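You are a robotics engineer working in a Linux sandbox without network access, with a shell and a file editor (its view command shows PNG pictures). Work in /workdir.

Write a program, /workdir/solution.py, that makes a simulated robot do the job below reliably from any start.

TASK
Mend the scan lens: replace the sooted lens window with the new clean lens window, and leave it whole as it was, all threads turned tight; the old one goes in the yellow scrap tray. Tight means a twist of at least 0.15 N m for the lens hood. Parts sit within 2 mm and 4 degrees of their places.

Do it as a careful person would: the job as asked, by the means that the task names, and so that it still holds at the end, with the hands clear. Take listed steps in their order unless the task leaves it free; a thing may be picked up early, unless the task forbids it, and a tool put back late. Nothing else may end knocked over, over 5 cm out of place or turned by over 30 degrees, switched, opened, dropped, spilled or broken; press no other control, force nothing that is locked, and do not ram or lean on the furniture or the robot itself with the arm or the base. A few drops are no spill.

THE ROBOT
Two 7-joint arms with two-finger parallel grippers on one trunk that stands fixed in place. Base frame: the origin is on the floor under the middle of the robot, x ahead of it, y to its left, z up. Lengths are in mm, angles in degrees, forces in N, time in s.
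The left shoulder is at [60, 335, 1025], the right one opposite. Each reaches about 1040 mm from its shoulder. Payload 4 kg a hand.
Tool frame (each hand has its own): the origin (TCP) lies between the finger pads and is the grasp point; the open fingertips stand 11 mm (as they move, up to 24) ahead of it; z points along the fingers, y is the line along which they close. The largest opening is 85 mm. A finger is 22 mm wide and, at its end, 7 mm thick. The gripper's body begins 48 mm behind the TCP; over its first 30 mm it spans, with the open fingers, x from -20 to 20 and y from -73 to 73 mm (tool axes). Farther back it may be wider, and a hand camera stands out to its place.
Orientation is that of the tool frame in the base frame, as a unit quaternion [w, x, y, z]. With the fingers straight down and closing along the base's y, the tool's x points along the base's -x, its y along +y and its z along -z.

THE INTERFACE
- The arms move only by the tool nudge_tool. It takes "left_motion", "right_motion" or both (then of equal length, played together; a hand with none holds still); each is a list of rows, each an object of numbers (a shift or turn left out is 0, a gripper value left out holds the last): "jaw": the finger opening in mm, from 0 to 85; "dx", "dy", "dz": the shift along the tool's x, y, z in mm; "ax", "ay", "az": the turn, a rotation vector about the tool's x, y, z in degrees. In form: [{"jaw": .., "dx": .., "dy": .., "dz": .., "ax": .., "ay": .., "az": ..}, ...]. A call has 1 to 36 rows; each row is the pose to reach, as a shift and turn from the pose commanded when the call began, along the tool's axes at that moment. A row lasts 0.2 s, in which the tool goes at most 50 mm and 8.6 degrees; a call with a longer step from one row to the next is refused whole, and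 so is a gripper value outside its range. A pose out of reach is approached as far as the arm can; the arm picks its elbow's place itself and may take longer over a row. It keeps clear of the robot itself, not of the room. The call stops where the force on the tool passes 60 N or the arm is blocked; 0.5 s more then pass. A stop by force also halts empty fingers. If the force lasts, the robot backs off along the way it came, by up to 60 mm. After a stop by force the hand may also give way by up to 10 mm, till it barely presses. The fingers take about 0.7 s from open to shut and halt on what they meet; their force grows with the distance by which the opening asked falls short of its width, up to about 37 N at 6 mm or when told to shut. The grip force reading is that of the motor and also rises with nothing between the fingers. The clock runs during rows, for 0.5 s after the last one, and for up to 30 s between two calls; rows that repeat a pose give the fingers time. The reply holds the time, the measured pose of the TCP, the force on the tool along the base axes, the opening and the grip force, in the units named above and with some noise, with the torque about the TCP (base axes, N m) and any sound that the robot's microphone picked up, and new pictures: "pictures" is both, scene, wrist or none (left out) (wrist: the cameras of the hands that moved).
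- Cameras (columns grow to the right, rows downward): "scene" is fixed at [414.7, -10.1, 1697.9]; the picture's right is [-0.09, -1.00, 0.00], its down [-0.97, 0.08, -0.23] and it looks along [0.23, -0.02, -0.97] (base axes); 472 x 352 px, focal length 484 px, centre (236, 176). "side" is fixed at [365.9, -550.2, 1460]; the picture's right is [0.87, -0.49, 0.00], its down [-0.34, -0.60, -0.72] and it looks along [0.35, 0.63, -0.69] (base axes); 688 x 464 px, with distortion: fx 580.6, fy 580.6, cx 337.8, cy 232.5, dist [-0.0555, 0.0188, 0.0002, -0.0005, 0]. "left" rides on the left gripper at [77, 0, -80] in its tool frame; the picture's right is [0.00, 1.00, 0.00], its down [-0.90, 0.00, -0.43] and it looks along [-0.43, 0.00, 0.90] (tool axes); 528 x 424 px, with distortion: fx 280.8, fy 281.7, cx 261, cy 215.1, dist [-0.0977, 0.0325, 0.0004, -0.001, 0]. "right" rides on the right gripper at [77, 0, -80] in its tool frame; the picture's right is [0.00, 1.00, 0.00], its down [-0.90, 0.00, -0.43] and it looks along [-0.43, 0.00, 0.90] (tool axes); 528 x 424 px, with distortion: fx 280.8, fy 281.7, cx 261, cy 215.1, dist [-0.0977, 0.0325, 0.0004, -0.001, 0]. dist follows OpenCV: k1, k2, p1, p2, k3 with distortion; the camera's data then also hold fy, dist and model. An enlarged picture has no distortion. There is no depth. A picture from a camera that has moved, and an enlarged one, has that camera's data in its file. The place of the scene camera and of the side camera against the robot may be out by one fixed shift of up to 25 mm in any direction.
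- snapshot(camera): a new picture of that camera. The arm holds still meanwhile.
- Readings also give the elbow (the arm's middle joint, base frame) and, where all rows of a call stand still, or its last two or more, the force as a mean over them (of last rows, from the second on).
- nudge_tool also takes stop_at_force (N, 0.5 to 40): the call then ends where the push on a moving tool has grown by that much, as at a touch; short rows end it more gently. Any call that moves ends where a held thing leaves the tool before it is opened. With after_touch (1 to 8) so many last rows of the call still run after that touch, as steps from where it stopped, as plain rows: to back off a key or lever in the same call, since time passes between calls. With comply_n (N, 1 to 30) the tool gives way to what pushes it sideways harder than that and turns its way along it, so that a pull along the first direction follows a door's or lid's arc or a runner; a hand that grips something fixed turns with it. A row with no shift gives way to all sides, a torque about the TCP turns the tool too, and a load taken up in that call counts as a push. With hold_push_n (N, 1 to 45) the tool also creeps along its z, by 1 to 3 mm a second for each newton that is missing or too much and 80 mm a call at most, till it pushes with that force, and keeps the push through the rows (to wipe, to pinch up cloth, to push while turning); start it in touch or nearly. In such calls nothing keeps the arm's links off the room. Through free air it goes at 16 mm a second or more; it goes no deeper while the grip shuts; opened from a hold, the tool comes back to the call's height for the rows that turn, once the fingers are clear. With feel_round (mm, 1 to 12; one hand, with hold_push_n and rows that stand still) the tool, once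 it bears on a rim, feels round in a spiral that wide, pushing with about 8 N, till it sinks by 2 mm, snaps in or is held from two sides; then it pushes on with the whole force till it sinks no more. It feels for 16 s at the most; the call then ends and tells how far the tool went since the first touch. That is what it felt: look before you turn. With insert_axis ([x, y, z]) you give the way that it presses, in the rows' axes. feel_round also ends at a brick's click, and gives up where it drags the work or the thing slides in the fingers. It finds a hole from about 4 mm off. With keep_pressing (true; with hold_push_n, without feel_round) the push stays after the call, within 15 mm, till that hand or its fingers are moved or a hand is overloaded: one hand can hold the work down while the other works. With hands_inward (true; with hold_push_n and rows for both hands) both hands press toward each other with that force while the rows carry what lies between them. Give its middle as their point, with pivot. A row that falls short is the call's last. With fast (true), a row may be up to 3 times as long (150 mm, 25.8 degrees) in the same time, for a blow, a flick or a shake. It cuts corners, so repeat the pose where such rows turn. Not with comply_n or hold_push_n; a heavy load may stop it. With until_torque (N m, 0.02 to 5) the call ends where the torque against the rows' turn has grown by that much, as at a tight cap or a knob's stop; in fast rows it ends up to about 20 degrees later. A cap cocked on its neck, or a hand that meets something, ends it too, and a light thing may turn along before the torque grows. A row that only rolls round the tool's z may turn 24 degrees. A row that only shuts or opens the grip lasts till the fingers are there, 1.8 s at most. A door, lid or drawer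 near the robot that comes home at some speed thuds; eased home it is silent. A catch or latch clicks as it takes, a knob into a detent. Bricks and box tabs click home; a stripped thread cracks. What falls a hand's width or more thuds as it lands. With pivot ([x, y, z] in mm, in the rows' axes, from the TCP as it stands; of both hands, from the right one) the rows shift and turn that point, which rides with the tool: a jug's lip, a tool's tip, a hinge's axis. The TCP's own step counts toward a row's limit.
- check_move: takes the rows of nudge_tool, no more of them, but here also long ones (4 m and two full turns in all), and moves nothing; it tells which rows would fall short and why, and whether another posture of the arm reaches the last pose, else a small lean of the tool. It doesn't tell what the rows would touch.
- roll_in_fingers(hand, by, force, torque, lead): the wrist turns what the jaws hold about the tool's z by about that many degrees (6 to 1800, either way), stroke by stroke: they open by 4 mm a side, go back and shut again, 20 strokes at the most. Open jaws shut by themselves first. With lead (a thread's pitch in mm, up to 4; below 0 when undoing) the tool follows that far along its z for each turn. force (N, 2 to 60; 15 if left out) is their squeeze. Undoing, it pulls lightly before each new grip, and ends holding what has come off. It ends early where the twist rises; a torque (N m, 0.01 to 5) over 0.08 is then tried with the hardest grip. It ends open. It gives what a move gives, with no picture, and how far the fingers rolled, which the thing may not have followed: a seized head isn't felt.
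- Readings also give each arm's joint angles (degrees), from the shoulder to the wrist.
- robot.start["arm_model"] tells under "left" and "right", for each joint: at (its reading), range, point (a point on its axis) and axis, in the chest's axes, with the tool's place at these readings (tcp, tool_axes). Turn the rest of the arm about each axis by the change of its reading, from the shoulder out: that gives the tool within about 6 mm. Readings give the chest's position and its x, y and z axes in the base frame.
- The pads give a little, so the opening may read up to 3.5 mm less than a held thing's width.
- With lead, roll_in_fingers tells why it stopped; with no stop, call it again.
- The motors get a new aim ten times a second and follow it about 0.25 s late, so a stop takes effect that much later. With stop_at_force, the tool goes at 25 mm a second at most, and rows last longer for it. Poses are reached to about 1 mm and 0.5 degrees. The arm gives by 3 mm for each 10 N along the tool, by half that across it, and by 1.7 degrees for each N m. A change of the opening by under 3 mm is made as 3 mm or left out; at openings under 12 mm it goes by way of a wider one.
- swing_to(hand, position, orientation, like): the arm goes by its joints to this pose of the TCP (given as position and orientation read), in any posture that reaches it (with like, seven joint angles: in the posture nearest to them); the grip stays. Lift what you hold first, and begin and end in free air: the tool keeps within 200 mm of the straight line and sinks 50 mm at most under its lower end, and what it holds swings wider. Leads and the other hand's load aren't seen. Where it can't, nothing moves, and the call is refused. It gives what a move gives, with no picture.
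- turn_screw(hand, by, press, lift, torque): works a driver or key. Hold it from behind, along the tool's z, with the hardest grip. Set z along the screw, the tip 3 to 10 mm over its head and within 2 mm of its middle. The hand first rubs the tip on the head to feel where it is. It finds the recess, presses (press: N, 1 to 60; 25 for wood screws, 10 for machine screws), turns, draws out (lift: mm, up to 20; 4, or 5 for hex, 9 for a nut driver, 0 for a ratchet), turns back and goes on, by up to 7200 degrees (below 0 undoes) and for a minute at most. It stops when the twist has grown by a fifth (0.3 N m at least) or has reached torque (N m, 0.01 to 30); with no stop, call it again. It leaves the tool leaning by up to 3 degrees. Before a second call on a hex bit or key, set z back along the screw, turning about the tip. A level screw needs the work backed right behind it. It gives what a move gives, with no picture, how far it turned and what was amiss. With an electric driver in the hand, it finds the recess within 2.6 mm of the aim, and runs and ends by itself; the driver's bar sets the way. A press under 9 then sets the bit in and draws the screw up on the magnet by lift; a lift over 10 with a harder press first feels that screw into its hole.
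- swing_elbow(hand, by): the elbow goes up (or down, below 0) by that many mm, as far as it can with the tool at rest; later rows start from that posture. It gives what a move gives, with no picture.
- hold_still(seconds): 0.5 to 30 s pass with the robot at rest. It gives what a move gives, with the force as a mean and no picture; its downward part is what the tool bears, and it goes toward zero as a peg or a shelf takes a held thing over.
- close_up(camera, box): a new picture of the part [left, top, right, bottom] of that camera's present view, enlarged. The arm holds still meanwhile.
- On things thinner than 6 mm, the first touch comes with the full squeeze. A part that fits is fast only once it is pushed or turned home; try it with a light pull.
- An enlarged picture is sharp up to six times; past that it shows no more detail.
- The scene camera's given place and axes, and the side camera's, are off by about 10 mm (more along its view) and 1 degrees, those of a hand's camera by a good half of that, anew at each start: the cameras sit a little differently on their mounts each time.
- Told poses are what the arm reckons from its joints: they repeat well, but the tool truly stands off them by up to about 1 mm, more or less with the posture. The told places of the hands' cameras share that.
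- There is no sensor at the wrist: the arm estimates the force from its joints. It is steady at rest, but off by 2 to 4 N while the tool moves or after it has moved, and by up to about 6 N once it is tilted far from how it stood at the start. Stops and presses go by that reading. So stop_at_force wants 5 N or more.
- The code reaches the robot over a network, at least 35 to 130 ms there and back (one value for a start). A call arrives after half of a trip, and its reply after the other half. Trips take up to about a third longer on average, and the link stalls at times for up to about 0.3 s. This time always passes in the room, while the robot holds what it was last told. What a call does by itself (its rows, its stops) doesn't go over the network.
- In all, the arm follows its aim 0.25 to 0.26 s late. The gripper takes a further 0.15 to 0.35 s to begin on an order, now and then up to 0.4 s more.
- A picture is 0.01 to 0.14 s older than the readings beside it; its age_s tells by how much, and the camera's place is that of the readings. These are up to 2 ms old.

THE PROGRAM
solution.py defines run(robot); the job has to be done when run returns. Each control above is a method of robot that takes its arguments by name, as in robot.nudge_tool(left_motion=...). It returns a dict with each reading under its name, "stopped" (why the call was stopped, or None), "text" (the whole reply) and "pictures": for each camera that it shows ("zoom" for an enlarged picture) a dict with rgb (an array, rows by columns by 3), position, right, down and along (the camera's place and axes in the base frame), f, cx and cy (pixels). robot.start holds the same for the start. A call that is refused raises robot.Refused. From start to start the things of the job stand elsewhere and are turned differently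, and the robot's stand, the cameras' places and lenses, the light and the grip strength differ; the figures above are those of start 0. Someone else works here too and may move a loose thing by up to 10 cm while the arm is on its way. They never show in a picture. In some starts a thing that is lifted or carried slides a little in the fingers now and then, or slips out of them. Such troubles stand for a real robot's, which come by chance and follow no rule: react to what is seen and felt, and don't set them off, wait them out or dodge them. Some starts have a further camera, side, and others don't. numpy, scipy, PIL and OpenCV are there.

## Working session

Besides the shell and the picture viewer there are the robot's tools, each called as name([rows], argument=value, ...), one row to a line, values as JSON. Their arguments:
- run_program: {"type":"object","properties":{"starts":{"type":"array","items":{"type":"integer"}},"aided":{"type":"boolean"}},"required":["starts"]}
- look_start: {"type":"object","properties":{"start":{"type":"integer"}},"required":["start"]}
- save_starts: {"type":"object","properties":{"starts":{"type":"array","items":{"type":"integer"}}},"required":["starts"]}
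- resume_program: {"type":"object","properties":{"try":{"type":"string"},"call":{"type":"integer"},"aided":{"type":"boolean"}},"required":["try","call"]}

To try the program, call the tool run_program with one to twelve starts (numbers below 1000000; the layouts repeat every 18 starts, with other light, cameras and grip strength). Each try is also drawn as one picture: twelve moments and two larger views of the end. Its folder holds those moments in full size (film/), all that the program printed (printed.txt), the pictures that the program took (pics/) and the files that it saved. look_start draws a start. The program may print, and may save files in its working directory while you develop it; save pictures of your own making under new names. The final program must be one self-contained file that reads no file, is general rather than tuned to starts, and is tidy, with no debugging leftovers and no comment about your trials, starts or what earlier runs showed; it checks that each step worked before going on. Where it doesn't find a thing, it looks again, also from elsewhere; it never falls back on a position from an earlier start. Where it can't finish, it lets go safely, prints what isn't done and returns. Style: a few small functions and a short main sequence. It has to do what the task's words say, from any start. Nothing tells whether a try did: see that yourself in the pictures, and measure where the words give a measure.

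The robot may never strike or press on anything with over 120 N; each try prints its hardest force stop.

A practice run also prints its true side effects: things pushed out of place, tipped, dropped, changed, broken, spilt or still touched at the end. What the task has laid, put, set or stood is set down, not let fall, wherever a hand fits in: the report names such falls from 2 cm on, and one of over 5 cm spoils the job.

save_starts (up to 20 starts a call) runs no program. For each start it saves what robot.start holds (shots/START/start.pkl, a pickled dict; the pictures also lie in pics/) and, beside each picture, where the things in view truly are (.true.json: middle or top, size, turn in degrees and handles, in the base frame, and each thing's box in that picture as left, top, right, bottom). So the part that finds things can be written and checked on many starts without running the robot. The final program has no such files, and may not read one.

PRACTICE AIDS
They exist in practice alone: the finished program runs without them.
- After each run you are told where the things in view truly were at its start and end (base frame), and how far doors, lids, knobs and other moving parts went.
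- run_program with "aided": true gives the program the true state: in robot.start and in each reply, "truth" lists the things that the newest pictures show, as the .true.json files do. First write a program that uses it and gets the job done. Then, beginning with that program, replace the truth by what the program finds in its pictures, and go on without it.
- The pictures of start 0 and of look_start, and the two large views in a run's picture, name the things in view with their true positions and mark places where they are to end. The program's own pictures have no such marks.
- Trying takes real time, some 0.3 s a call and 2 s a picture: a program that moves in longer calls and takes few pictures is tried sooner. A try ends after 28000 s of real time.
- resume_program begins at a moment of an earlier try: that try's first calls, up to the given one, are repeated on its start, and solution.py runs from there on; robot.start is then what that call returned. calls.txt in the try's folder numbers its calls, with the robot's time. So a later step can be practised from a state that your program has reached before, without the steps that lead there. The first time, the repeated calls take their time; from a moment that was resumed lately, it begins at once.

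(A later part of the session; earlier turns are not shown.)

View /tmp/m.png

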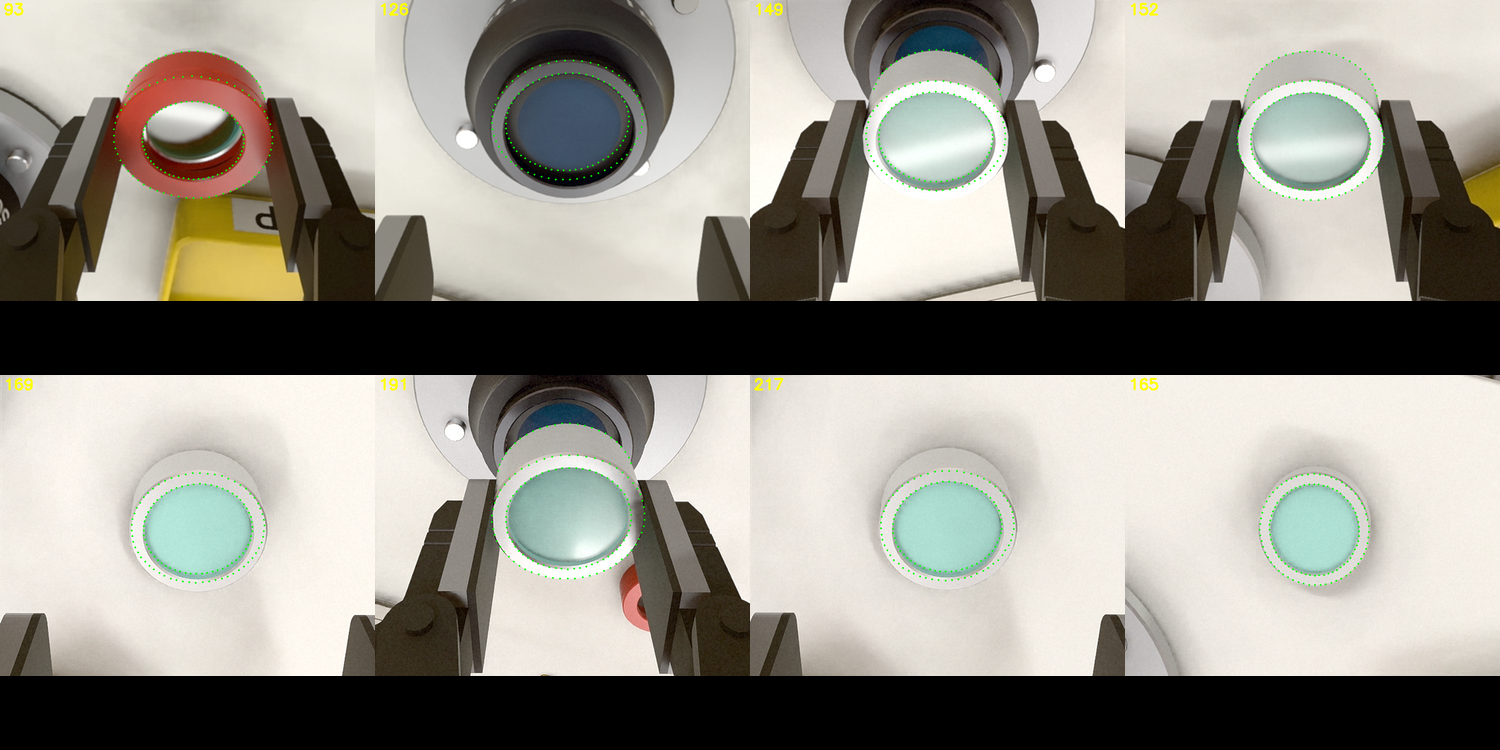

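```bash
cd /workdir && cat core.py
```

```text
"""Replace the sooted window of a scan lens with the clean one.

All parts are round, so each is found by fitting its circular edges in a hand camera's
picture. The hand cameras are first calibrated on the lens. Units: mm, degrees, N, N m.
"""
from collections import namedtuple

import cv2
import numpy as np
from scipy.optimize import least_squares
from scipy.spatial.transform import Rotation

# circles: (radius, height) of the edges that show; seat: height of the part's foot over the
# bench when it rests on the lens; grip: height of the TCP over its foot when it is held.
Part = namedtuple("Part", "name radius height circles seat grip")
LENS = Part("scan lens", 60, 61, ((59.1, 15), (34, 15), (34, 37)), 0, 0)
WHOLE = Part("scan lens", 60, 79, LENS.circles + ((27, 79.3), (16.6, 79.3)), 0, 0)
HOOD = Part("lens hood", 27, 26, ((27, 26.3), (16.6, 26.3)), 56, 27)
COLLAR = Part("window collar", 22, 14, ((22, 13.6), (14.1, 13.6)), 61, 25.5)
OLD = Part("sooted window", 18, 15, ((17.8, 15), (14.6, 15)), 56, 30.5)
NEW = OLD._replace(name="clean window")
TRAY = Part("scrap tray", 75, 26, (), 0, 0)
LOWER_EDGE = {HOOD: (26.9, 1.5), COLLAR: (22, 1.0), OLD: (18.1, 0.2), NEW: (18.1, 0.2)}

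HOOD_HOME = 53          # foot of the hood over the bench when it is screwed down
THREAD_PITCH = 1.0
TIGHT = 0.3             # twice the twist asked for, and too little to turn the lens on the bench
BOARD, TRAY_FLOOR = 6, 4
HAND_LENGTH = 310       # from the wrist to the TCP
REACH = 712             # level distance from the shoulder up to which an upright hand works well
LOOKOUTS = ((560, 160), (500, 290), (630, 140))
HIGH = 1060
SEEN = 0.62             # share of a part's edges that has to show in the picture
TOUCH = 7
UP = np.array([0.0, 0.0, 1.0])
AXIS_ENDS = np.outer((15, 79), UP)
FLAT = np.array([1.0, 1.0, 0.0])
FINGERS_DOWN = np.diag([-1.0, 1.0, -1.0])


class Setback(Exception):
    """A step did not work."""


def turn(vector):
    return Rotation.from_rotvec(vector, degrees=True).as_matrix()


def turn_vector(matrix):
    return Rotation.from_matrix(matrix).as_rotvec(degrees=True)


def apart(a, b):
    return np.linalg.norm((a - b)[..., :2], axis=-1)


# ---------------------------------------------------------------- pictures

class View:
    """A picture with its camera, corrected by `mount` (shift and turn in the camera's axes)."""

    def __init__(self, picture, mount):
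        self.picture = picture
        self.rgb = cv2.GaussianBlur(picture["rgb"].astype(np.float32), (0, 0), 1.0)
        self.remount(mount)

    def remount(self, mount):
        axes = np.column_stack([self.picture[k] for k in ("right", "down", "along")])
        self.eye = self.picture["position"] + axes @ mount[:3]
        self.axes = axes @ turn(mount[3:])
        return self

    def in_frame(self, origin, axes):
        self.eye, self.axes = (self.eye - origin) @ axes, axes.T @ self.axes
        return self

    def project(self, points):
        return to_pixels(self.picture, (points - self.eye) @ self.axes)

    def colours(self, pixels):
        pixels = pixels.astype(np.float32)
        return cv2.remap(self.rgb, pixels[..., 0], pixels[..., 1], cv2.INTER_LINEAR,
                         borderValue=(np.nan,) * 3)

    def plan(self, points):
        """The colours at a grid of points; black outside the picture."""
        return np.nan_to_num(self.colours(self.project(points)))


def to_pixels(camera, points):
    k1, k2, p1, p2, _ = camera.get("dist", np.zeros(5))
    q = np.clip(points[..., :2] / np.maximum(points[..., 2:], 1), -3, 3)
    r2 = (q * q).sum(-1, keepdims=True)
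    skew = np.array([p2, p1])
    q = q * (1 + k1 * r2 + k2 * r2 * r2 + 2 * (q @ skew)[..., None]) + skew * r2
    focal = camera["f"], camera.get("fy", camera["f"])
    return q * focal + (camera["cx"] - 0.5, camera["cy"] - 0.5)


def grid(middle, span, cell):
    steps = np.arange(-int(span / cell), int(span / cell) + 1) * cell
    x, y = np.meshgrid(steps, steps)
    return middle + np.dstack([x, y, 0 * x])


def ring(count):
    angles = np.arange(count) * 2 * np.pi / count
    return np.column_stack([np.cos(angles), np.sin(angles), 0 * angles])


def ring_scores(view, part, feet, cell):
    """For each place of the grid, how well the picture's edges run along the part's circles."""
    total = 0
    for height in {h for _, h in part.circles}:
        plan = cv2.GaussianBlur(np.sqrt(view.plan(feet + height * UP)), (0, 0), 0.7 / cell)
        slope = cv2.Sobel(plan, -1, 1, 0) + 1j * cv2.Sobel(plan, -1, 0, 1)
        field = (slope * slope).sum(2)
        field /= np.abs(field) + 10
        for radius in (r for r, h in part.circles if h == height):
            spot = grid(np.zeros(3), radius + 3, cell) @ (1, 1j, 0)
            band = np.exp(-((np.abs(spot) - radius) / max(cell * 0.7, 0.7)) ** 2)
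            kernel = band * np.exp(2j * np.angle(spot)) / band.sum()
            total = total + cv2.filter2D(field.real, -1, kernel.real)
            total = total + cv2.filter2D(field.imag, -1, kernel.imag)
    return total / len(part.circles)


def candidates(view, part, near, span, count=1):
    """The likeliest (score, foot) of the part on the level of `near`, within `span` of it."""
    cell = np.clip((span + part.radius) / 100, 0.5, 2.0)
    feet = grid(near, span + part.radius + 5, cell)
    scores = ring_scores(view, part, feet, cell) * (apart(feet, near) <= span)
    found = []
    for _ in range(count):
        best = np.unravel_index(scores.argmax(), scores.shape)
        found.append((float(scores[best]), feet[best]))
        scores[apart(feet, feet[best]) < part.radius] = -1
    return found


def outline(part, eye, covers=()):
    """Points on the part's circles that `eye` sees past the part and the discs in `covers`."""
    points = []
    for radius, height in part.circles:
        circle = ring(120) * radius + height * UP
        walled = any(abs(r - radius) < 1 and h > height for r, h in part.circles)
        points.append(circle[ring(120) @ eye > radius] if walled else circle)
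    points = np.vstack(points)
    for radius, middle in [(r, h * UP) for r, h in part.circles] + list(covers):
        share = (middle[2] - points[:, 2:]) / (eye[2] - points[:, 2:])
        hidden = (share[:, 0] > 0) & (apart(points + share * (eye - points), middle) < radius)
        points = points[~hidden]
    return points


def nearest_edges(view, points, foot, tilt, width):
    """The points that have an edge within `width` pixels, those edges' pixels and normals."""
    pixels = view.project(foot + points @ tilt.T)
    along = view.project(foot + (points + 0.01 * np.cross(UP, points)) @ tilt.T) - pixels
    normals = along[:, ::-1] * (1, -1) / np.linalg.norm(along, axis=1, keepdims=True)
    steps = np.arange(-width - 1.5, width + 1.6, 0.5)
    profile = np.sqrt(view.colours(pixels[:, None] + steps[:, None] * normals[:, None]))
    slope = np.nan_to_num(np.linalg.norm(profile[:, 4:] - profile[:, :-4], axis=2))
    steps, before, top, after = steps[3:-3], slope[:, :-2], slope[:, 1:-1], slope[:, 2:]
    strength = np.sqrt(top) * (top > before) * (top >= after) * (top > 0.4)
    sharp = strength.any(1)
    peak = (strength * np.exp(-0.5 * (steps / width) ** 2)).argmax(1)[sharp]
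    before, top, after = before[sharp, peak], top[sharp, peak], after[sharp, peak]
    shift = steps[peak] + 0.25 * (before - after) / (before - 2 * top + after)
    return points[sharp], pixels[sharp] + shift[:, None] * normals[sharp], normals[sharp]


def misfit(view, edges, foot, tilt=np.eye(3)):
    points, pixels, normals = edges
    return ((view.project(foot + points @ tilt.T) - pixels) * normals).sum(1)


Fit = namedtuple("Fit", "foot tilt quality")


def fit(view, part, foot, unknowns=2, covers=(), tilt=(0, 0)):
    """Fit the first `unknowns` of x, y, z and two tilts; quality is the share of edge seen."""
    pose = np.r_[foot, tilt[:2], 0.0]
    points = outline(part, view.eye - foot, [(r, middle - foot) for r, middle in covers])

    def errors(values):
        trial = np.r_[values, pose[unknowns:]]
        return misfit(view, edges, trial[:3], turn(trial[3:]))

    for width in (10, 6, 4, 2.5, 2.5):
        edges = nearest_edges(view, points, pose[:3], turn(pose[3:]), width)
        if len(edges[0]) < 20:
            return Fit(pose[:3], pose[3:], 0.0)
        result = least_squares(errors, pose[:unknowns], loss="cauchy", f_scale=width / 4)
        pose[:unknowns] = result.x
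    return Fit(pose[:3], pose[3:], (np.abs(result.fun) < 1.2).sum() / len(points))


def locate(view, part, foot, span, depth):
    """Search for the part within `span` across and `depth` in height, then fit its foot."""
    sight = foot + part.height * UP - view.eye
    levels = np.linspace(-depth, depth, 2 * int(depth * part.radius / abs(sight[2])) + 3)
    found = [candidates(view, part, foot + sight * z / sight[2], span)[0] for z in levels]
    return fit(view, part, max(found, key=lambda c: c[0])[1], 3)


def fit_mount(sights):
    """The camera's mounting error and the lens's foot that agree best with all the sights.

    A sight is a view and, in its camera's axes, the two points of the lens's axis at AXIS_ENDS.
    """
    def errors(x):
        misses = [(x[6:] + AXIS_ENDS - view.remount(x[:6]).eye) @ view.axes - ends
                  for view, ends in sights]
        return np.r_[np.ravel(np.divide(misses, (0.25, 0.25, 0.6))), x[:3] / 8, x[3:6] / 0.6]

    view, ends = sights[0]
    result = least_squares(errors, np.r_[np.zeros(6), view.eye + view.axes @ ends[0]],
                           loss="soft_l1")
    return result.x[:6], result.x[6:], np.abs(result.fun).mean()


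def is_yellow(rgb):
    red, green, blue = np.moveaxis(rgb, -1, 0)
    return (red > 70) & (green > 0.62 * red) & (green < red) & (blue < 0.42 * green)


def looks_like(view, part, foot):
    """Whether the colour agrees: a red collar, a black hood, glass that is teal only if clean."""
    radius = 3 if part in (OLD, NEW) else part.radius - 4
    red, green, _ = np.median(view.plan(foot + part.height * UP + radius * ring(24)[None])[0], 0)
    if part == COLLAR:
        return red > 1.4 * green
    if part == HOOD:
        return max(red, green) < 140
    return (green > 1.1 * red and green > 90) == (part == NEW)


def tray_in(view, near):
    """The foot of the yellow patch of the tray's size that is nearest to `near`, or None."""
    rim = grid(near + TRAY.height * UP, 450, 2)
    mask = cv2.morphologyEx(is_yellow(view.plan(rim)).astype(np.uint8), cv2.MORPH_CLOSE,
                            np.ones((5, 5), np.uint8))
    feet = []
    for contour in cv2.findContours(mask, cv2.RETR_EXTERNAL, cv2.CHAIN_APPROX_NONE)[0]:
        (column, row), sides, _ = cv2.minAreaRect(contour)
        if 92 < 2 * min(sides) < 128 and 122 < 2 * max(sides) < 158:
            feet.append(rim[round(row), round(column)] - TRAY.height * UP)
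    return min(feet, key=lambda foot: apart(foot, near), default=None)


def room_on(surface, seeds):
    """For each place of a 2 mm grid, the distance to the edge of the surface with the seeds."""
    _, labels = cv2.connectedComponents(surface.astype(np.uint8), connectivity=4)
    joined = np.isin(labels, labels[seeds & surface])
    return 2 * cv2.distanceTransform(joined.astype(np.uint8), cv2.DIST_L2, 5)


def free_room(view, places, lens, window):
    """The free room round each place: on the bare bench, and on the board with the window."""
    plan = cv2.GaussianBlur(view.plan(places), (0, 0), 0.7)
    around = (np.abs(apart(places, lens) - 85) < 15) & (plan.min(2) > 100)
    if not around.any():
        return np.zeros((2, *around.shape))
    shade = plan / np.median(plan[around], axis=0)
    light = shade.mean(2)
    rough = cv2.morphologyEx(light, cv2.MORPH_GRADIENT, np.ones((3, 3), np.uint8))
    rough = cv2.morphologyEx(rough, cv2.MORPH_CLOSE, np.ones((5, 5), np.uint8))
    bench = (light > 0.7) & (np.ptp(shade, axis=2) < 0.1) & (rough < 0.045)
    board = (light > 0.4) & (np.abs(shade[..., 2] - 0.66 * shade[..., 0]) < 0.13 * shade[..., 0])
    return room_on(bench, around), room_on(board, apart(places, window) < 35)


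# ---------------------------------------------------------------- arms

class Arm:
    """One arm, moved in base coordinates. It keeps track of the pose last commanded."""

    def __init__(self, robot, name):
        self.robot, self.name = robot, name
        self.side = 1 if name == "left" else -1
        joint = robot.start["arm_model"][name]["point"][1]
        self.shoulder = np.add(robot.start["chest position"], joint)
        self.read(robot.start)
        self.forget_aim()
        self.camera = robot.start["pictures"][name]
        self.mount, self.bench, self.part = np.zeros(6), None, None
        view = View(self.camera, self.mount)
        self.camera_place = (view.eye - self.place) @ self.axes
        self.camera_axes = self.axes.T @ view.axes

    def read(self, reply):
        self.place = np.array(reply[self.name + "_position"])
        self.axes = Rotation.from_quat(np.roll(reply[self.name + "_orientation"], -1)).as_matrix()
        self.width = reply[self.name + "_width"]
        self.wrist = reply[self.name + "_joint angles"][6]
        return reply["stopped"]

    def forget_aim(self):
        self.aim, self.aim_axes, self.readings = self.place, self.axes, 1

    def follow(self, places, axes=None, jaw=None, **options):
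        """Go through the places, turning evenly to `axes`. Tells why it stopped, if it did."""
        axes = self.aim_axes if axes is None else axes
        spin = turn_vector(self.aim_axes.T @ axes)
        rows = []
        for i, place in enumerate(places, 1):
            values = np.r_[(place - self.aim) @ self.aim_axes, spin * i / len(places)]
            rows.append(dict(zip(("dx", "dy", "dz", "ax", "ay", "az"), values.tolist())))
        if jaw is not None:
            rows[0]["jaw"] = float(jaw)
        stopped = self.read(self.robot.nudge_tool(**{self.name + "_motion": rows}, **options))
        way = places[-1] - self.aim
        if stopped:
            way = way * ((self.place - self.aim) @ way) / max(way @ way, 1e-6)
        self.aim, self.aim_axes = self.aim + way, axes
        # The measured pose scatters about the commanded one, so their mean difference is drift.
        miss, twist = self.place - self.aim, turn_vector(self.axes @ axes.T)
        if np.linalg.norm(miss) > 6 or np.linalg.norm(twist) > 2.5:
            self.forget_aim()
        elif not options and np.linalg.norm(way) > 3:
            self.readings = min(self.readings + 1, 8)
            self.aim = self.aim + miss / self.readings
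            self.aim_axes = turn(twist / self.readings) @ axes
        return stopped

    def line(self, place, axes, step):
        angle = 0 if axes is None else np.linalg.norm(turn_vector(self.aim_axes.T @ axes))
        count = int(max(np.linalg.norm(place - self.aim) / step, angle / 8)) + 1
        return np.linspace(self.aim, place, min(count, 36) + 1)[1:]
< truncated lines 332-405 >
...ed from the bench."""

    def __init__(self, robot):
        self.arms = [Arm(robot, "left"), Arm(robot, "right")]
        self.at = {}

    def nearest(self, *places):
        return min(self.arms, key=lambda arm: max(arm.distance(p) for p in places))

    def clear_for(self, arm):
        for other in self.arms:
            if other is not arm:
                other.rise()

    def overviews(self):
        """(arm, picture) from one lookout after the other."""
        for x, y in LOOKOUTS:
            for arm in sorted(self.arms, key=lambda a: a.place[2]):
                arm.rise(x, y)
            for arm in self.arms:
                yield arm, arm.snapshot()


def find_lens(cell):
    """The rough foot of the whole lens; its size in the picture gives the bench's height."""
    for arm, view in cell.overviews():
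        middle = (arm.place + (80, 0, 0)) * FLAT
        found = [candidates(view, WHOLE, middle + z * UP, 320)[0] for z in range(660, 830, 15)]
        score, foot = max(found, key=lambda c: c[0])
        if score > 0.35:
            result = locate(arm.close_up(foot + 40 * UP, 85), WHOLE, foot, 15, 35)
            if result.quality > SEEN:
                return result.foot
    raise Setback("the scan lens was not found")


def calibrate(cell, arm, foot):
    """Look at the lens from several sides to learn how the hand's camera really sits."""
    cell.clear_for(arm)
    sights, mount = [], arm.mount
    for lean, swivel, distance in ((20, 50, 190), (0, 50, 95), (0, 130, 95), (0, 210, 95),
                                   (22, 210, 100)):
        lean += arm.lean_for(foot, HAND_LENGTH + 40)
        axes = arm.facing(foot, swivel, lean)
        arm.go(foot + 45 * UP - distance * axes[:, 2], axes, jaw=85)
        view = arm.close_up(foot + 40 * UP, 75).remount(mount)
        found = fit(view, WHOLE, locate(view, WHOLE, foot, 30, 25).foot, 5)
        if found.quality < SEEN:
            return None
        sights.append((view, (found.foot + AXIS_ENDS @ turn(found.tilt).T - view.eye) @ view.axes))
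        mount, foot, error = fit_mount(sights)
        if error > 2:
            return None
    arm.mount, arm.bench = mount, foot[2]
    cell.at[LENS] = foot * FLAT
    return foot


def on_lens(cell, part):
    return apart(cell.at[part], cell.at[LENS]) < 30 and cell.at[part][2] > 40


def see_lens(cell, arm, near, covers=()):
    """Measure the lens's foot in a close-up; what sits on the lens has moved with it."""
    foot = near + arm.bench * UP
    view = arm.close_up(foot + 20 * UP, 75)
    found = fit(view, LENS, candidates(view, LENS, foot, 15)[0][1],
                covers=[(28, foot + z * UP) for z in (50, 62, 75)] + list(covers))
    if found.quality < SEEN:
        return False
    shift = found.foot * FLAT - cell.at[LENS]
    for part in [p for p in cell.at if p == LENS or on_lens(cell, p)]:
        cell.at[part] = cell.at[part] + shift
    return True


def find_lens_again(cell):
    for arm, view in cell.overviews():
        _, foot = candidates(view, LENS, cell.at[LENS] + arm.bench * UP, 150)[0]
        if see_lens(cell, arm, foot * FLAT):
            return
    raise Setback("the scan lens was not found again")


def find_tray(cell):
    for arm, view in cell.overviews():
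        foot = tray_in(view, cell.at.get(TRAY, cell.at[LENS]) + arm.bench * UP)
        if foot is not None:
            cell.at[TRAY] = foot * FLAT
            return
    raise Setback("the scrap tray was not found")


def measure(arm, part, near):
    """The part's pose in a close-up of that place, its height counted from the bench, or None."""
    foot = near + arm.bench * UP
    view = arm.close_up(foot + part.height * UP, part.radius + 22)
    found = fit(view, part, locate(view, part, foot, 18, 10).foot, 5)
    if found.quality < SEEN or abs(found.foot[2] - foot[2]) > 20:
        return None
    return found._replace(foot=found.foot - arm.bench * UP)


def find_part(cell, part):
    """Look over the bench and the top of the lens, checking each likely place in a close-up."""
    others = [p for other, p in cell.at.items() if other not in (part, TRAY) and p[2] < 40]
    for arm, view in cell.overviews():
        lens = cell.at[LENS] + arm.bench * UP
        for score, foot in (candidates(view, part, lens + BOARD / 2 * UP, 420, 6)
                            + candidates(view, part, lens + part.seat * UP, 25)):
            near = foot - arm.bench * UP
            taken = any(np.linalg.norm(near - p) < 25 for p in others)
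            if score > 0.3 and not taken and looks_like(view, part, foot):
                found = measure(arm, part, near)
                if found:
                    cell.at[part] = found.foot
                    return True
    return False


def survey(cell):
    """Calibrate both cameras; find the lens, the tray, the clean window and the bare places."""
    foot = None
    for arm in cell.arms:
        for _ in range(3):
            foot = calibrate(cell, arm, find_lens(cell) if foot is None else foot)
            if foot is not None:
                break
        else:
            raise Setback(f"the {arm.name} camera could not be calibrated")
    for part, height in ((HOOD, HOOD_HOME), (COLLAR, COLLAR.seat), (OLD, OLD.seat)):
        cell.at[part] = cell.at[LENS] + height * UP
    find_tray(cell)
    if not find_part(cell, NEW):
        raise Setback("the clean window was not found")
    places = grid(cell.at[LENS], 330, 2)
    bench, board = np.max([free_room(arm.snapshot(), places + arm.bench * UP, cell.at[LENS],
                                     cell.at[NEW]) for arm in cell.arms], axis=0)
    places[board > bench] += BOARD * UP
    cell.places, cell.room = places, np.maximum(bench, board)


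def free_place(cell, part, arms):
    """A bare place near the lens that these arms reach."""
    room = np.minimum(cell.room, 55)
    for other, place in cell.at.items():
        if other != part:
            room = np.minimum(room, apart(cell.places, place) - other.radius - 10)
    for arm in arms:
        room = room * (arm.distance(cell.places) < REACH - 10)
    score = room - 0.08 * apart(cell.places, cell.at[LENS])
    best = np.unravel_index(score.argmax(), score.shape)
    if room[best] < part.radius + 5:
        raise Setback(f"there is no room to put down the {part.name}")
    return cell.places[best]


# ---------------------------------------------------------------- handling

def travel(cell, arm, place, axes, below=45, jaw=None):
    """Go over the place, low over the bench, with what is `below` the TCP clearing the lens."""
    def lowest(points):
        clear = np.clip(WHOLE.height + 4 - 1.2 * (apart(points, cell.at[LENS]) - 80), 36, 83)
        return arm.bench + clear + below

    if arm.aim[2] < lowest(arm.aim) - 2:
        arm.go(arm.aim * FLAT + lowest(arm.aim) * UP, step=10)
    above = place * FLAT + max(place[2], lowest(place)) * UP
    path = arm.line(above, axes, 25)
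    path[:, 2] = np.maximum(path[:, 2], lowest(path))
    if arm.follow(path, axes, jaw) or np.linalg.norm(arm.place - above) > 6:
        raise Setback(f"the {arm.name} arm did not get to its place")


def grip_axes(cell, arm, part, place):
    """Upright tool axes at which the open fingers keep farthest from the other things."""
    def room(swivel):
        finger = arm.facing(place, swivel)[:, 1] * (part.radius + 20)
        gaps = [apart(place + side * finger, p) - other.radius for other, p in cell.at.items()
                for side in (1, -1) if other != part and apart(p, place) > 20]
        return min(gaps + [30]) - 0.02 * swivel

    return arm.facing(place, max(range(50, 141, 15), key=room))


def grasp(cell, arm, part):
    """Measure the part from just above it and close the hand round it."""
    cell.clear_for(arm)
    place = cell.at[part] + (arm.bench + part.grip) * UP
    axes = grip_axes(cell, arm, part, place)
    travel(cell, arm, place + 35 * UP, axes, jaw=2 * part.radius + 20)
    found = measure(arm, part, cell.at[part])
    if not found:
        raise Setback(f"the {part.name} is not where it was")
    cell.at[part] = found.foot
    foot = found.foot + arm.bench * UP
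    arm.go(foot + (part.height + 27) * UP, axes, step=15)
    arm.feel(foot + part.grip * UP, 10, step=5)
    if arm.place[2] > foot[2] + part.grip + 2.5:
        raise Setback(f"the fingers did not get round the {part.name}")
    arm.shut_on(part)


def unscrew(arm):
    """Undo the hood until a light pull lifts it."""
    for torque in (TIGHT, TIGHT, TIGHT, 1.5 * TIGHT):
        arm.roll(-1, torque)
        arm.shut_on(HOOD)
        height = arm.place[2]
        arm.go(arm.aim + 5 * UP, step=1)
        if arm.place[2] > height + 3.5:
            return
        arm.go(arm.aim - 5 * UP, step=2)
    raise Setback("the lens hood did not come off")


def pick(cell, arm, part):
    grasp(cell, arm, part)
    if part == HOOD and on_lens(cell, part):
        unscrew(arm)
    arm.part = part


def carry(cell, arm, place, axes):
    """Bring the held part over the place. Gives its foot as seen from the TCP, and its tilt."""
    part, hand = arm.part, axes @ FINGERS_DOWN
    foot = -part.grip * UP
    travel(cell, arm, place + arm.bench * UP - hand @ foot, axes, part.grip)
    view = arm.close_up(arm.place + hand @ (foot + part.height * UP), part.radius + 18)
    if not arm.holds(part):
        raise Setback(f"the {part.name} slipped out of the fingers")
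    view.in_frame(arm.place, arm.axes @ FINGERS_DOWN)
    found = fit(view, part._replace(circles=part.circles + (LOWER_EDGE[part],)),
                locate(view, part, foot, 10, 10).foot, 5)
    if found.quality < SEEN:
        return hand @ foot, 45
    return hand @ found.foot, np.degrees(np.arccos((hand @ turn(found.tilt))[2, 2]))


def let_go(arm, part):
    arm.part = None
    arm.jaws(2 * part.radius + 14)
    arm.go(arm.aim - 35 * arm.aim_axes[:, 2], step=12)


def set_down(cell, arm, place, axes):
    """Lower the held part until it stands at the place, and let go."""
    part = arm.part
    foot, tilt = carry(cell, arm, place, axes)
    rest = place + arm.bench * UP - foot
    arm.feel(rest - 5 * UP, TOUCH)
    if arm.place[2] > rest[2] + 7.5 + part.radius * np.sin(np.radians(tilt)):
        cell.room = np.minimum(cell.room, apart(cell.places, place) - 40)
        raise Setback(f"the {part.name} did not get down to its place")
    cell.at[part] = place
    let_go(arm, part)


def park(cell, arm, arms):
    place = free_place(cell, arm.part, arms)
    set_down(cell, arm, place, grip_axes(cell, arm, arm.part, place))


def take_for(cell, part, goal):
    """Get the part into a hand that reaches the goal, by way of the bench if need be."""
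    arm = cell.nearest(cell.at[part], goal)
    first, last = cell.nearest(cell.at[part]), cell.nearest(goal)
    if first is not last and max(arm.distance(cell.at[part]), arm.distance(goal)) > REACH:
        if last.distance(cell.at[part]) > REACH:
            pick(cell, first, part)
            park(cell, first, cell.arms)
        arm = last
    pick(cell, arm, part)
    return arm


def insert(cell, arm):
    """Line the held part up with the lens and lower it onto its seat."""
    part = arm.part
    foot, tilt = carry(cell, arm, cell.at[LENS], arm.facing(cell.at[LENS]))
    if tilt > 3:
        raise Setback(f"the {part.name} sits askew in the fingers")
    covers = [(part.radius + 2, arm.place + foot + z * UP) for z in (0, part.height)]
    if not see_lens(cell, arm, cell.at[LENS], covers):
        raise Setback("the scan lens is not where it was")
    rest = cell.at[LENS] + (arm.bench + part.seat) * UP - foot
    arm.go(rest * FLAT + arm.aim * UP)
    arm.feel(rest - 1.5 * UP, TOUCH)
    if arm.place[2] > rest[2] + 1.8 and arm.holds(part):
        arm.follow([arm.aim] * 2, hold_push_n=TOUCH, feel_round=3)
        arm.forget_aim()
    if arm.place[2] > rest[2] + 1.8:
        raise Setback(f"the {part.name} did not go onto its seat")
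    cell.at[part] = cell.at[LENS] + part.seat * UP
    let_go(arm, part)


def check_seat(cell, arm, part, height):
    """See that the part sits level and centred on the lens, with its foot at that height."""
    found = see_lens(cell, arm, cell.at[LENS]) and measure(arm, part, cell.at[part])
    if (not found or apart(found.foot, cell.at[LENS]) > 2 or abs(found.foot[2] - height) > 2
            or np.linalg.norm(found.tilt) > 3):
        raise Setback(f"the {part.name} does not sit in its place")


# ---------------------------------------------------------------- the job

def take_off(cell, part):
    arm = cell.nearest(cell.at[LENS])
    if on_lens(cell, part):
        pick(cell, arm, part)
        park(cell, arm, [arm])


def scrap(cell, part):
    find_tray(cell)
    arm = take_for(cell, part, cell.at[TRAY])
    place = cell.at[TRAY] + TRAY_FLOOR * UP
    set_down(cell, arm, place, arm.facing(place, lean=arm.lean_for(place)))
    found = measure(arm, part, place)
    find_tray(cell)
    if not found or apart(found.foot, cell.at[TRAY]) > 45:
        raise Setback(f"the {part.name} does not lie in the tray")


def put_on(cell, part):
    arm = take_for(cell, part, cell.at[LENS])
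    insert(cell, arm)
    check_seat(cell, arm, part, part.seat)


def screw_on(cell, part):
    put_on(cell, part)
    arm = cell.nearest(cell.at[LENS])
    grasp(cell, arm, part)
    if not any("torque asked" in arm.roll(1, TIGHT) for _ in range(4)):
        raise Setback(f"the {part.name} did not get tight")
    let_go(arm, part)
    check_seat(cell, arm, part, HOOD_HOME)


def free_hands(cell):
    """Put down what is still held, note where a lost part fell, and draw back."""
    for arm in cell.arms:
        if arm.part and arm.holds(arm.part):
            park(cell, arm, [arm])
        elif arm.part:
            cell.at[arm.part], arm.part = arm.place * FLAT, None
        elif arm.place[2] < HIGH - 10:
            arm.jaws(min(arm.width + 14, 85))
        arm.rise()


def persist(cell, step, part):
    """Do the step; after a setback, free the hands, look round and begin it anew."""
    for attempt in range(8):
        try:
            if attempt:
                free_hands(cell)
                find_lens_again(cell)
                find_part(cell, part)
            return step(cell, part)
        except Setback as setback:
            print("Setback:", setback)
    raise Setback("too many setbacks")


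def run(robot):
    cell = Cell(robot)
    steps = [(take_off, HOOD), (take_off, COLLAR), (scrap, OLD),
             (put_on, NEW), (put_on, COLLAR), (screw_on, HOOD)]
    try:
        survey(cell)
        while steps:
            persist(cell, *steps[0])
            steps.pop(0)
        print("The scan lens is mended and the sooted window lies in the scrap tray.")
    except (Setback, robot.Refused) as trouble:
        undone = [f"{step.__name__.replace('_', ' ')} the {part.name}" for step, part in steps]
        print(f"Stopped, as {trouble}. Not done: {', '.join(undone)}.")
    free_hands(cell)
```

```bash
cd /workdir && cat debug.py ed.py show.py sb.py t6.py t8.py; ls; ls runs | tail -20
```

```text
# ======== practice-only wrapper
import pickle as _pk, time as _time, traceback as _tb
np.set_printoptions(suppress=True, precision=2, linewidth=200)
_log = open('log.txt', 'w'); _S = dict(n=0, t=0, truth={}, pics=[], fits=[], quiet=0, stack=[])
def _say(*a): print(f"[{_S['n']} {_S['t']:.0f}s]", *a, file=_log, flush=True)
_NAMES = {'scan lens':'scan lens','lens hood':'lens hood','window collar':'window collar','sooted window':'sooted lens window','clean window':'clean lens window','scrap tray':'yellow scrap tray','board':'lens parts board'}
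class _Robot:
    def __init__(s, r): s.r = r; s.start = r.start; s.Refused = r.Refused; s.note(r.start); s.last = r.start
    def note(s, rep):
        for t in rep.get('truth', []):
            if t['name'] in _NAMES.values():
                o = _S['truth'].get(t['name'])
                if o is None or np.abs(np.subtract(o['centre'], t['centre'])).max() > 1.5 or abs(o['tilt']-t['tilt']) > 1:
                    _say('      TRUE', t['name'], t['centre'], 'tilt', t['tilt'], 'yaw', t['yaw'])
                _S['truth'][t['name']] = t
    def __getattr__(s, name):
        def call(**k):
            try: rep = getattr(s.r, name)(**k)
            except Exception as e:
                _say('REFUSED', name, e); raise
            _S['n'] += 1; _S['t'] = rep.get('clock', _S['t'])
            if 'clock' in rep: s.last = rep
            h = k.get('hand') or ('left' if 'left_motion' in k else 'right' if 'right_motion' in k else None)
            if h and h+'_position' in rep:
                ex = [l[:230].replace('the force on the tool changed by as much as was asked','FORCE').split('; the commanded pose')[0] for l in rep['text'].split('\n') if not l.startswith(('left_','right_','chest','clock','left joints','right joints'))]
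                R = Rotation.from_quat(np.roll(rep[h+'_orientation'], -1)).as_matrix()
                _say('    .', name[:5], h[0], {a: b for a, b in k.items() if not a.endswith('motion') and a != 'hand'} or '', rep[h+'_position'], 'z', np.degrees(R[:2, 2]).round(1), 'w', rep[h+'_width'], 'F', rep[h+'_contact_force'], 'j', rep[h+'_joint angles'][3], rep[h+'_joint angles'][6], *ex)
            for c, p in rep.get('pictures', {}).items():
                cam = k.get('camera', c)
                p['id'] = _S['n']
                q = {a: b for a, b in p.items() if a != 'rgb'}
                q.update(png=cv2.imencode('.png', p['rgb'])[1], cam=cam, stack=list(_S['stack']), tp=s.last.get(cam+'_position'), tq=s.last.get(cam+'_orientation'), truth=rep.get('truth'))
                _S['pics'].append(q)
            s.note(rep)
            return rep
        return call
def _short(a):
    if isinstance(a, Part): return a.name + ('+' if a is WHOLE else '')
    if isinstance(a, Arm): return a.name
    if isinstance(a, View): return f"pic{a.picture.get('id')}"
    if isinstance(a, Cell): return ''
    if isinstance(a, np.ndarray): return str(a) if a.size < 8 else ''
    if isinstance(a, (tuple, list)): return '(' + ' '.join(map(_short, a)) + ')'
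    if isinstance(a, (float, np.floating)): return f'{a:.2f}'
    return str(a)
def _wrap(name, enter=False, hush=False):
    if name not in globals(): return
    f = globals()[name]
    def g(*a, **k):
        txt = name + ' ' + ' '.join(map(_short, a[:4] if name == 'fit' else a))
        if enter: _say(txt)
        _S['quiet'] += hush; _S['stack'].append(name)
        try: r = f(*a, **k)
        except Setback as e:
            if not getattr(e, 'told', 0): _say('SETBACK in', name, ':', e); e.told = 1
            raise
        finally: _S['quiet'] -= hush; _S['stack'].pop()
        if name != 'locate' and not _S['quiet'] and (r is not None or not enter):
            more = ''
            if name == 'fit':
                t = _S['truth'].get(_NAMES.get(a[1].name))
                if t: more = f"err {r.foot - np.r_[t['centre'][:2], t['foot_top_z'][0]]}"
                _S['fits'].append(dict(pic=a[0].picture.get('id'), eye=a[0].eye, axes=a[0].axes, part=_short(a[1]), obj=tuple(a[1]), args=a[2:], kw=k, res=tuple(r), stack=list(_S['stack'])))
            _say('  ', name if enter else txt, '->', _short(r), more)
        return r
    g.__name__ = name; globals()[name] = g
for _n in 'survey calibrate find_lens find_lens_again find_tray find_part grasp set_down insert park take_off scrap put_on screw_on unscrew free_hands take_for turn_over check_seat'.split(): _wrap(_n, True)
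for _n in 'fit tray_in looks_like carry free_place'.split(): _wrap(_n)
_wrap('fit_mount', hush=True); _wrap('locate', hush=True)
_run = run
def run(robot):
    t0 = _time.time()
    try: _run(_Robot(robot))
    except Exception: _say(_tb.format_exc()); raise
    finally:
        _say('END real', round(_time.time()-t0))
        _pk.dump(dict(pics=_S['pics'], fits=_S['fits']), open('data.pkl', 'wb'))
import re
class Ed:
    def __init__(s,f='core.py'): s.f=f; s.s=open(f).read()
    def rep(s,a,b):
        assert s.s.count(a)==1,(s.s.count(a),a); s.s=s.s.replace(a,b)
    def fn(s,name,body):
        m=re.search(r'^def %s\(.*?(?=\n\n\n|\Z)'%name,s.s,re.S|re.M); assert m,name
        body=body.strip('\n')
        s.s=s.s[:m.start()]+body+(s.s[m.end():] if body else s.s[m.end()+3:])
        if not s.s.endswith('\n'): s.s+='\n'
    def meth(s,name,body):
        m=re.search(r'^    def %s\(.*?(?=\n\n    def |\n\n\n)'%name,s.s,re.S|re.M); assert m,name
        body=body.strip('\n')
        s.s=s.s[:m.start()]+body+(s.s[m.end():] if body else s.s[m.end()+2:])
    def save(s): open(s.f,'w').write(s.s)
import sys, pickle, numpy as np, cv2
from PIL import Image
import core
from core import *
from mont import mont
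np.set_printoptions(suppress=True, precision=2, linewidth=200)
PARTS={'scan lens':LENS,'scan lens+':WHOLE,'lens hood':HOOD,'window collar':COLLAR,'sooted window':OLD,'clean window':NEW}
def load(run):
    d=pickle.load(open(f'runs/{run}/data.pkl','rb'))
    P={p['id']:p for p in d['pics']}
    return P,d['fits']
def view(P,f):
    p=dict(P[f['pic']]); p['rgb']=cv2.imdecode(p['png'],1)
    v=View(p,np.zeros(6)); v.eye=f['eye']; v.axes=f['axes']; return v
def draw(v,part=None,res=None,gamma=1,txt='',col=(0,255,0),im=None):
    if im is None: im=(255*(v.picture['rgb']/255.)**gamma).astype(np.uint8).copy()
    if part is not None:
        T=turn(res[1]); pts=outline(part,(v.eye-res[0])@T)
        for u in v.project(res[0]+pts@T.T)[::2]: cv2.circle(im,(int(round(u[0])),int(round(u[1]))),1,col,-1)
    cv2.putText(im,txt,(5,20),0,0.7,(255,255,0),2)
    return im
if __name__=='__main__':
    ims=[]
    for a in sys.argv[2:]:
        if '_' in a: P,F=load(a); continue
        i=int(a); fs=[f for f in F if f['pic']==i]
        if fs: f=fs[-1]; ims.append(Image.fromarray(draw(view(P,f),f.get('obj') and Part(*f['obj']) or PARTS[f['part']],f['res'],0.7,a)))
        else: ims.append(Image.fromarray(cv2.imdecode(P[i]['png'],1)))
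    n=int(sys.argv[1]); w=1500//n
    mont(ims,'/tmp/m.png',n,w,w if len(ims)>n or n>2 else w*424//528)
import sys,re
# show context round setbacks
b,a=int(sys.argv[1]),int(sys.argv[2])
def sh(l):
    l=re.sub(r' j [-\d.]+ ',' j7 ',l); l=re.sub(r' +',' ',l).replace("{'stop_at_force': ","{").replace('[ ','[').replace(' ]',']').replace('. nudge','.')
    return l[:230].rstrip()
for r in sys.argv[3:]:
    r,_,lim=r.partition(':')
    L=open(f'runs/{r}/log.txt').read().split('\n'); print('==',r); last=-1
    idx=[i for i,l in enumerate(L) if 'SETBACK' in l]
    if lim: idx=[idx[int(k)] for k in lim.split(',')]
    for i in idx:
        if i-b>last: print('  ...')
        for j in range(max(i-b,last+1),min(i+a+1,len(L))):
            if 'looks_like' not in L[j] or 'True' in L[j]: print(sh(L[j]))
            last=j
from show import *
import glob, time
from multiprocessing import Pool
NAMES = {'lens hood':'lens hood','window collar':'window collar','sooted window':'sooted lens window','clean window':'clean lens window'}
def multi(view, part, model, foot, span, depth):
    sight = foot + part.height * UP - view.eye
    levels = np.linspace(-depth, depth, 2 * int(depth * part.radius / abs(sight[2])) + 3)
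    starts=[candidates(view, part, foot + sight * z / sight[2], span)[0][1] for z in levels]
    return max((fit(view, model, s, 5) for s in starts), key=lambda f:f.quality)
def job(r):
    cv2.setNumThreads(1)
    P,F=load(r); last={f['pic']:f for f in F}; out=[]
    for f in last.values():
        st=f['stack'][-1]
        if f['part'] not in NAMES: continue
        part=PARTS[f['part']]; v=view(P,f); p=P[f['pic']]
        t=[t for t in p['truth'] if t['name']==NAMES[f['part']]]
        if st=='carry': foot=-part.grip*UP; span=10; true=foot
        else:
            if not t: continue
            true=np.r_[t[0]['centre'][:2],t[0]['foot_top_z'][0]]; span=18
            if np.linalg.norm(true-f['res'][0])>25: continue
            foot=true+np.random.RandomState(f['pic']).uniform(-5,5,3)
        full=part._replace(circles=part.circles+(LOWER_EDGE[part],))
        t0=time.time()
        a=multi(v,part,part,foot,span,10); b=multi(v,part,full,foot,span,10)
        out.append((r,f['pic'],st,part.name,true[2]>780,[(x[0]-true,np.linalg.norm(x[1]),x[2]) for x in (f['res'],a,b)],time.time()-t0))
    return out
if __name__=='__main__':
    with Pool(8) as pool: R=sum(pool.map(job,[r.split('/')[1] for r in sorted(glob.glob('runs/013*/data.pkl'))]),[])
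    pickle.dump(R,open('/tmp/R.pk','wb'))
    import collections
    G=collections.defaultdict(list)
    for x in R: G[('near' if x[2] not in('carry','find_part') else x[2]),x[3][-6:],x[4]].append(x)
    for k,g in sorted(G.items()):
        print(k,len(g))
        for j in range(3):
            E=np.array([x[5][j][0] for x in g]); T=np.array([x[5][j][1] for x in g]); Q=np.array([x[5][j][2] for x in g])
            print('    ',j,'mean',E.mean(0),'sd',E.std(0),'max',abs(E).max(0),'tilt %.1f %.1f q %.2f %.2f'%(T.mean(),T.max(),Q.mean(),Q.min()))
    print(np.mean([x[6] for x in R]))
from show import *
import glob,sys
def mounts(P,F):
    M={}
    for f in F:
        if f['stack'][-1] in('calibrate','find_lens','carry') or 'carry' in f['stack']: 
            if 'calibrate' not in f['stack']: continue
        p=P[f['pic']]; A=np.column_stack([p[k] for k in('right','down','along')])
        M[p['cam']]=np.r_[(f['eye']-p['position'])@A,turn_vector(A.T@f['axes'])]
    return M
if __name__=='__main__':
  ims=[]
  for r in sys.argv[1:]:
    P,F=load(r); M=mounts(P,F); T={}
    ps=[p for p in P.values() if p['stack'][-1]=='survey']
    for p in P.values():
        if p['stack'][0]=='survey': T.update({t['name']:np.array(t['centre'])*FLAT for t in p['truth']})
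    places=grid(T['scan lens'],330,2); out=[]; plans=[]
    for p in ps:
        p=dict(p,rgb=cv2.imdecode(p['png'],1)); v=View(p,M[p['cam']])
        out.append(free_room(v,places+740*UP,T['scan lens'],T['clean lens window'])); plans.append(v.plan(places+740*UP))
    for pl,o in zip(plans,out):
        room=np.max(o,0); im=pl.astype(np.uint8).copy()
        im[(room>0)&(room<3)]=(0,0,255); im[(room>32)&(room<35)]=(0,200,0)
        ims.append(Image.fromarray(im.transpose(1,0,2)[::-1,::-1].copy()))
  mont(ims,'/tmp/m.png',6,250,250)
base.py
core.py
core_old.py
debug.py
dump.py
e1.py
e2.py
e3.py
e4.py
e5.py
e6.py
e7.py
e8.py
e9.py
ed.py
mont.py
p1.py
p2.py
p3.py
p4.py
p5.py
pics
prof.py
runs
sb.py
shape.py
shots
show.py
solution.py
start0
t1.py
t2.py
t3.py
t4.py
t5.py
t6.py
t7.py
t8.py
vis0.py
010_start16
010_start3
010_start4
010_start5
010_start7
011_start0
012_start0
013_start0
013_start1
013_start14
013_start16
013_start2
013_start3
013_start4
013_start5
013_start6
013_start7
013_start8
013_start9
014_start0
```

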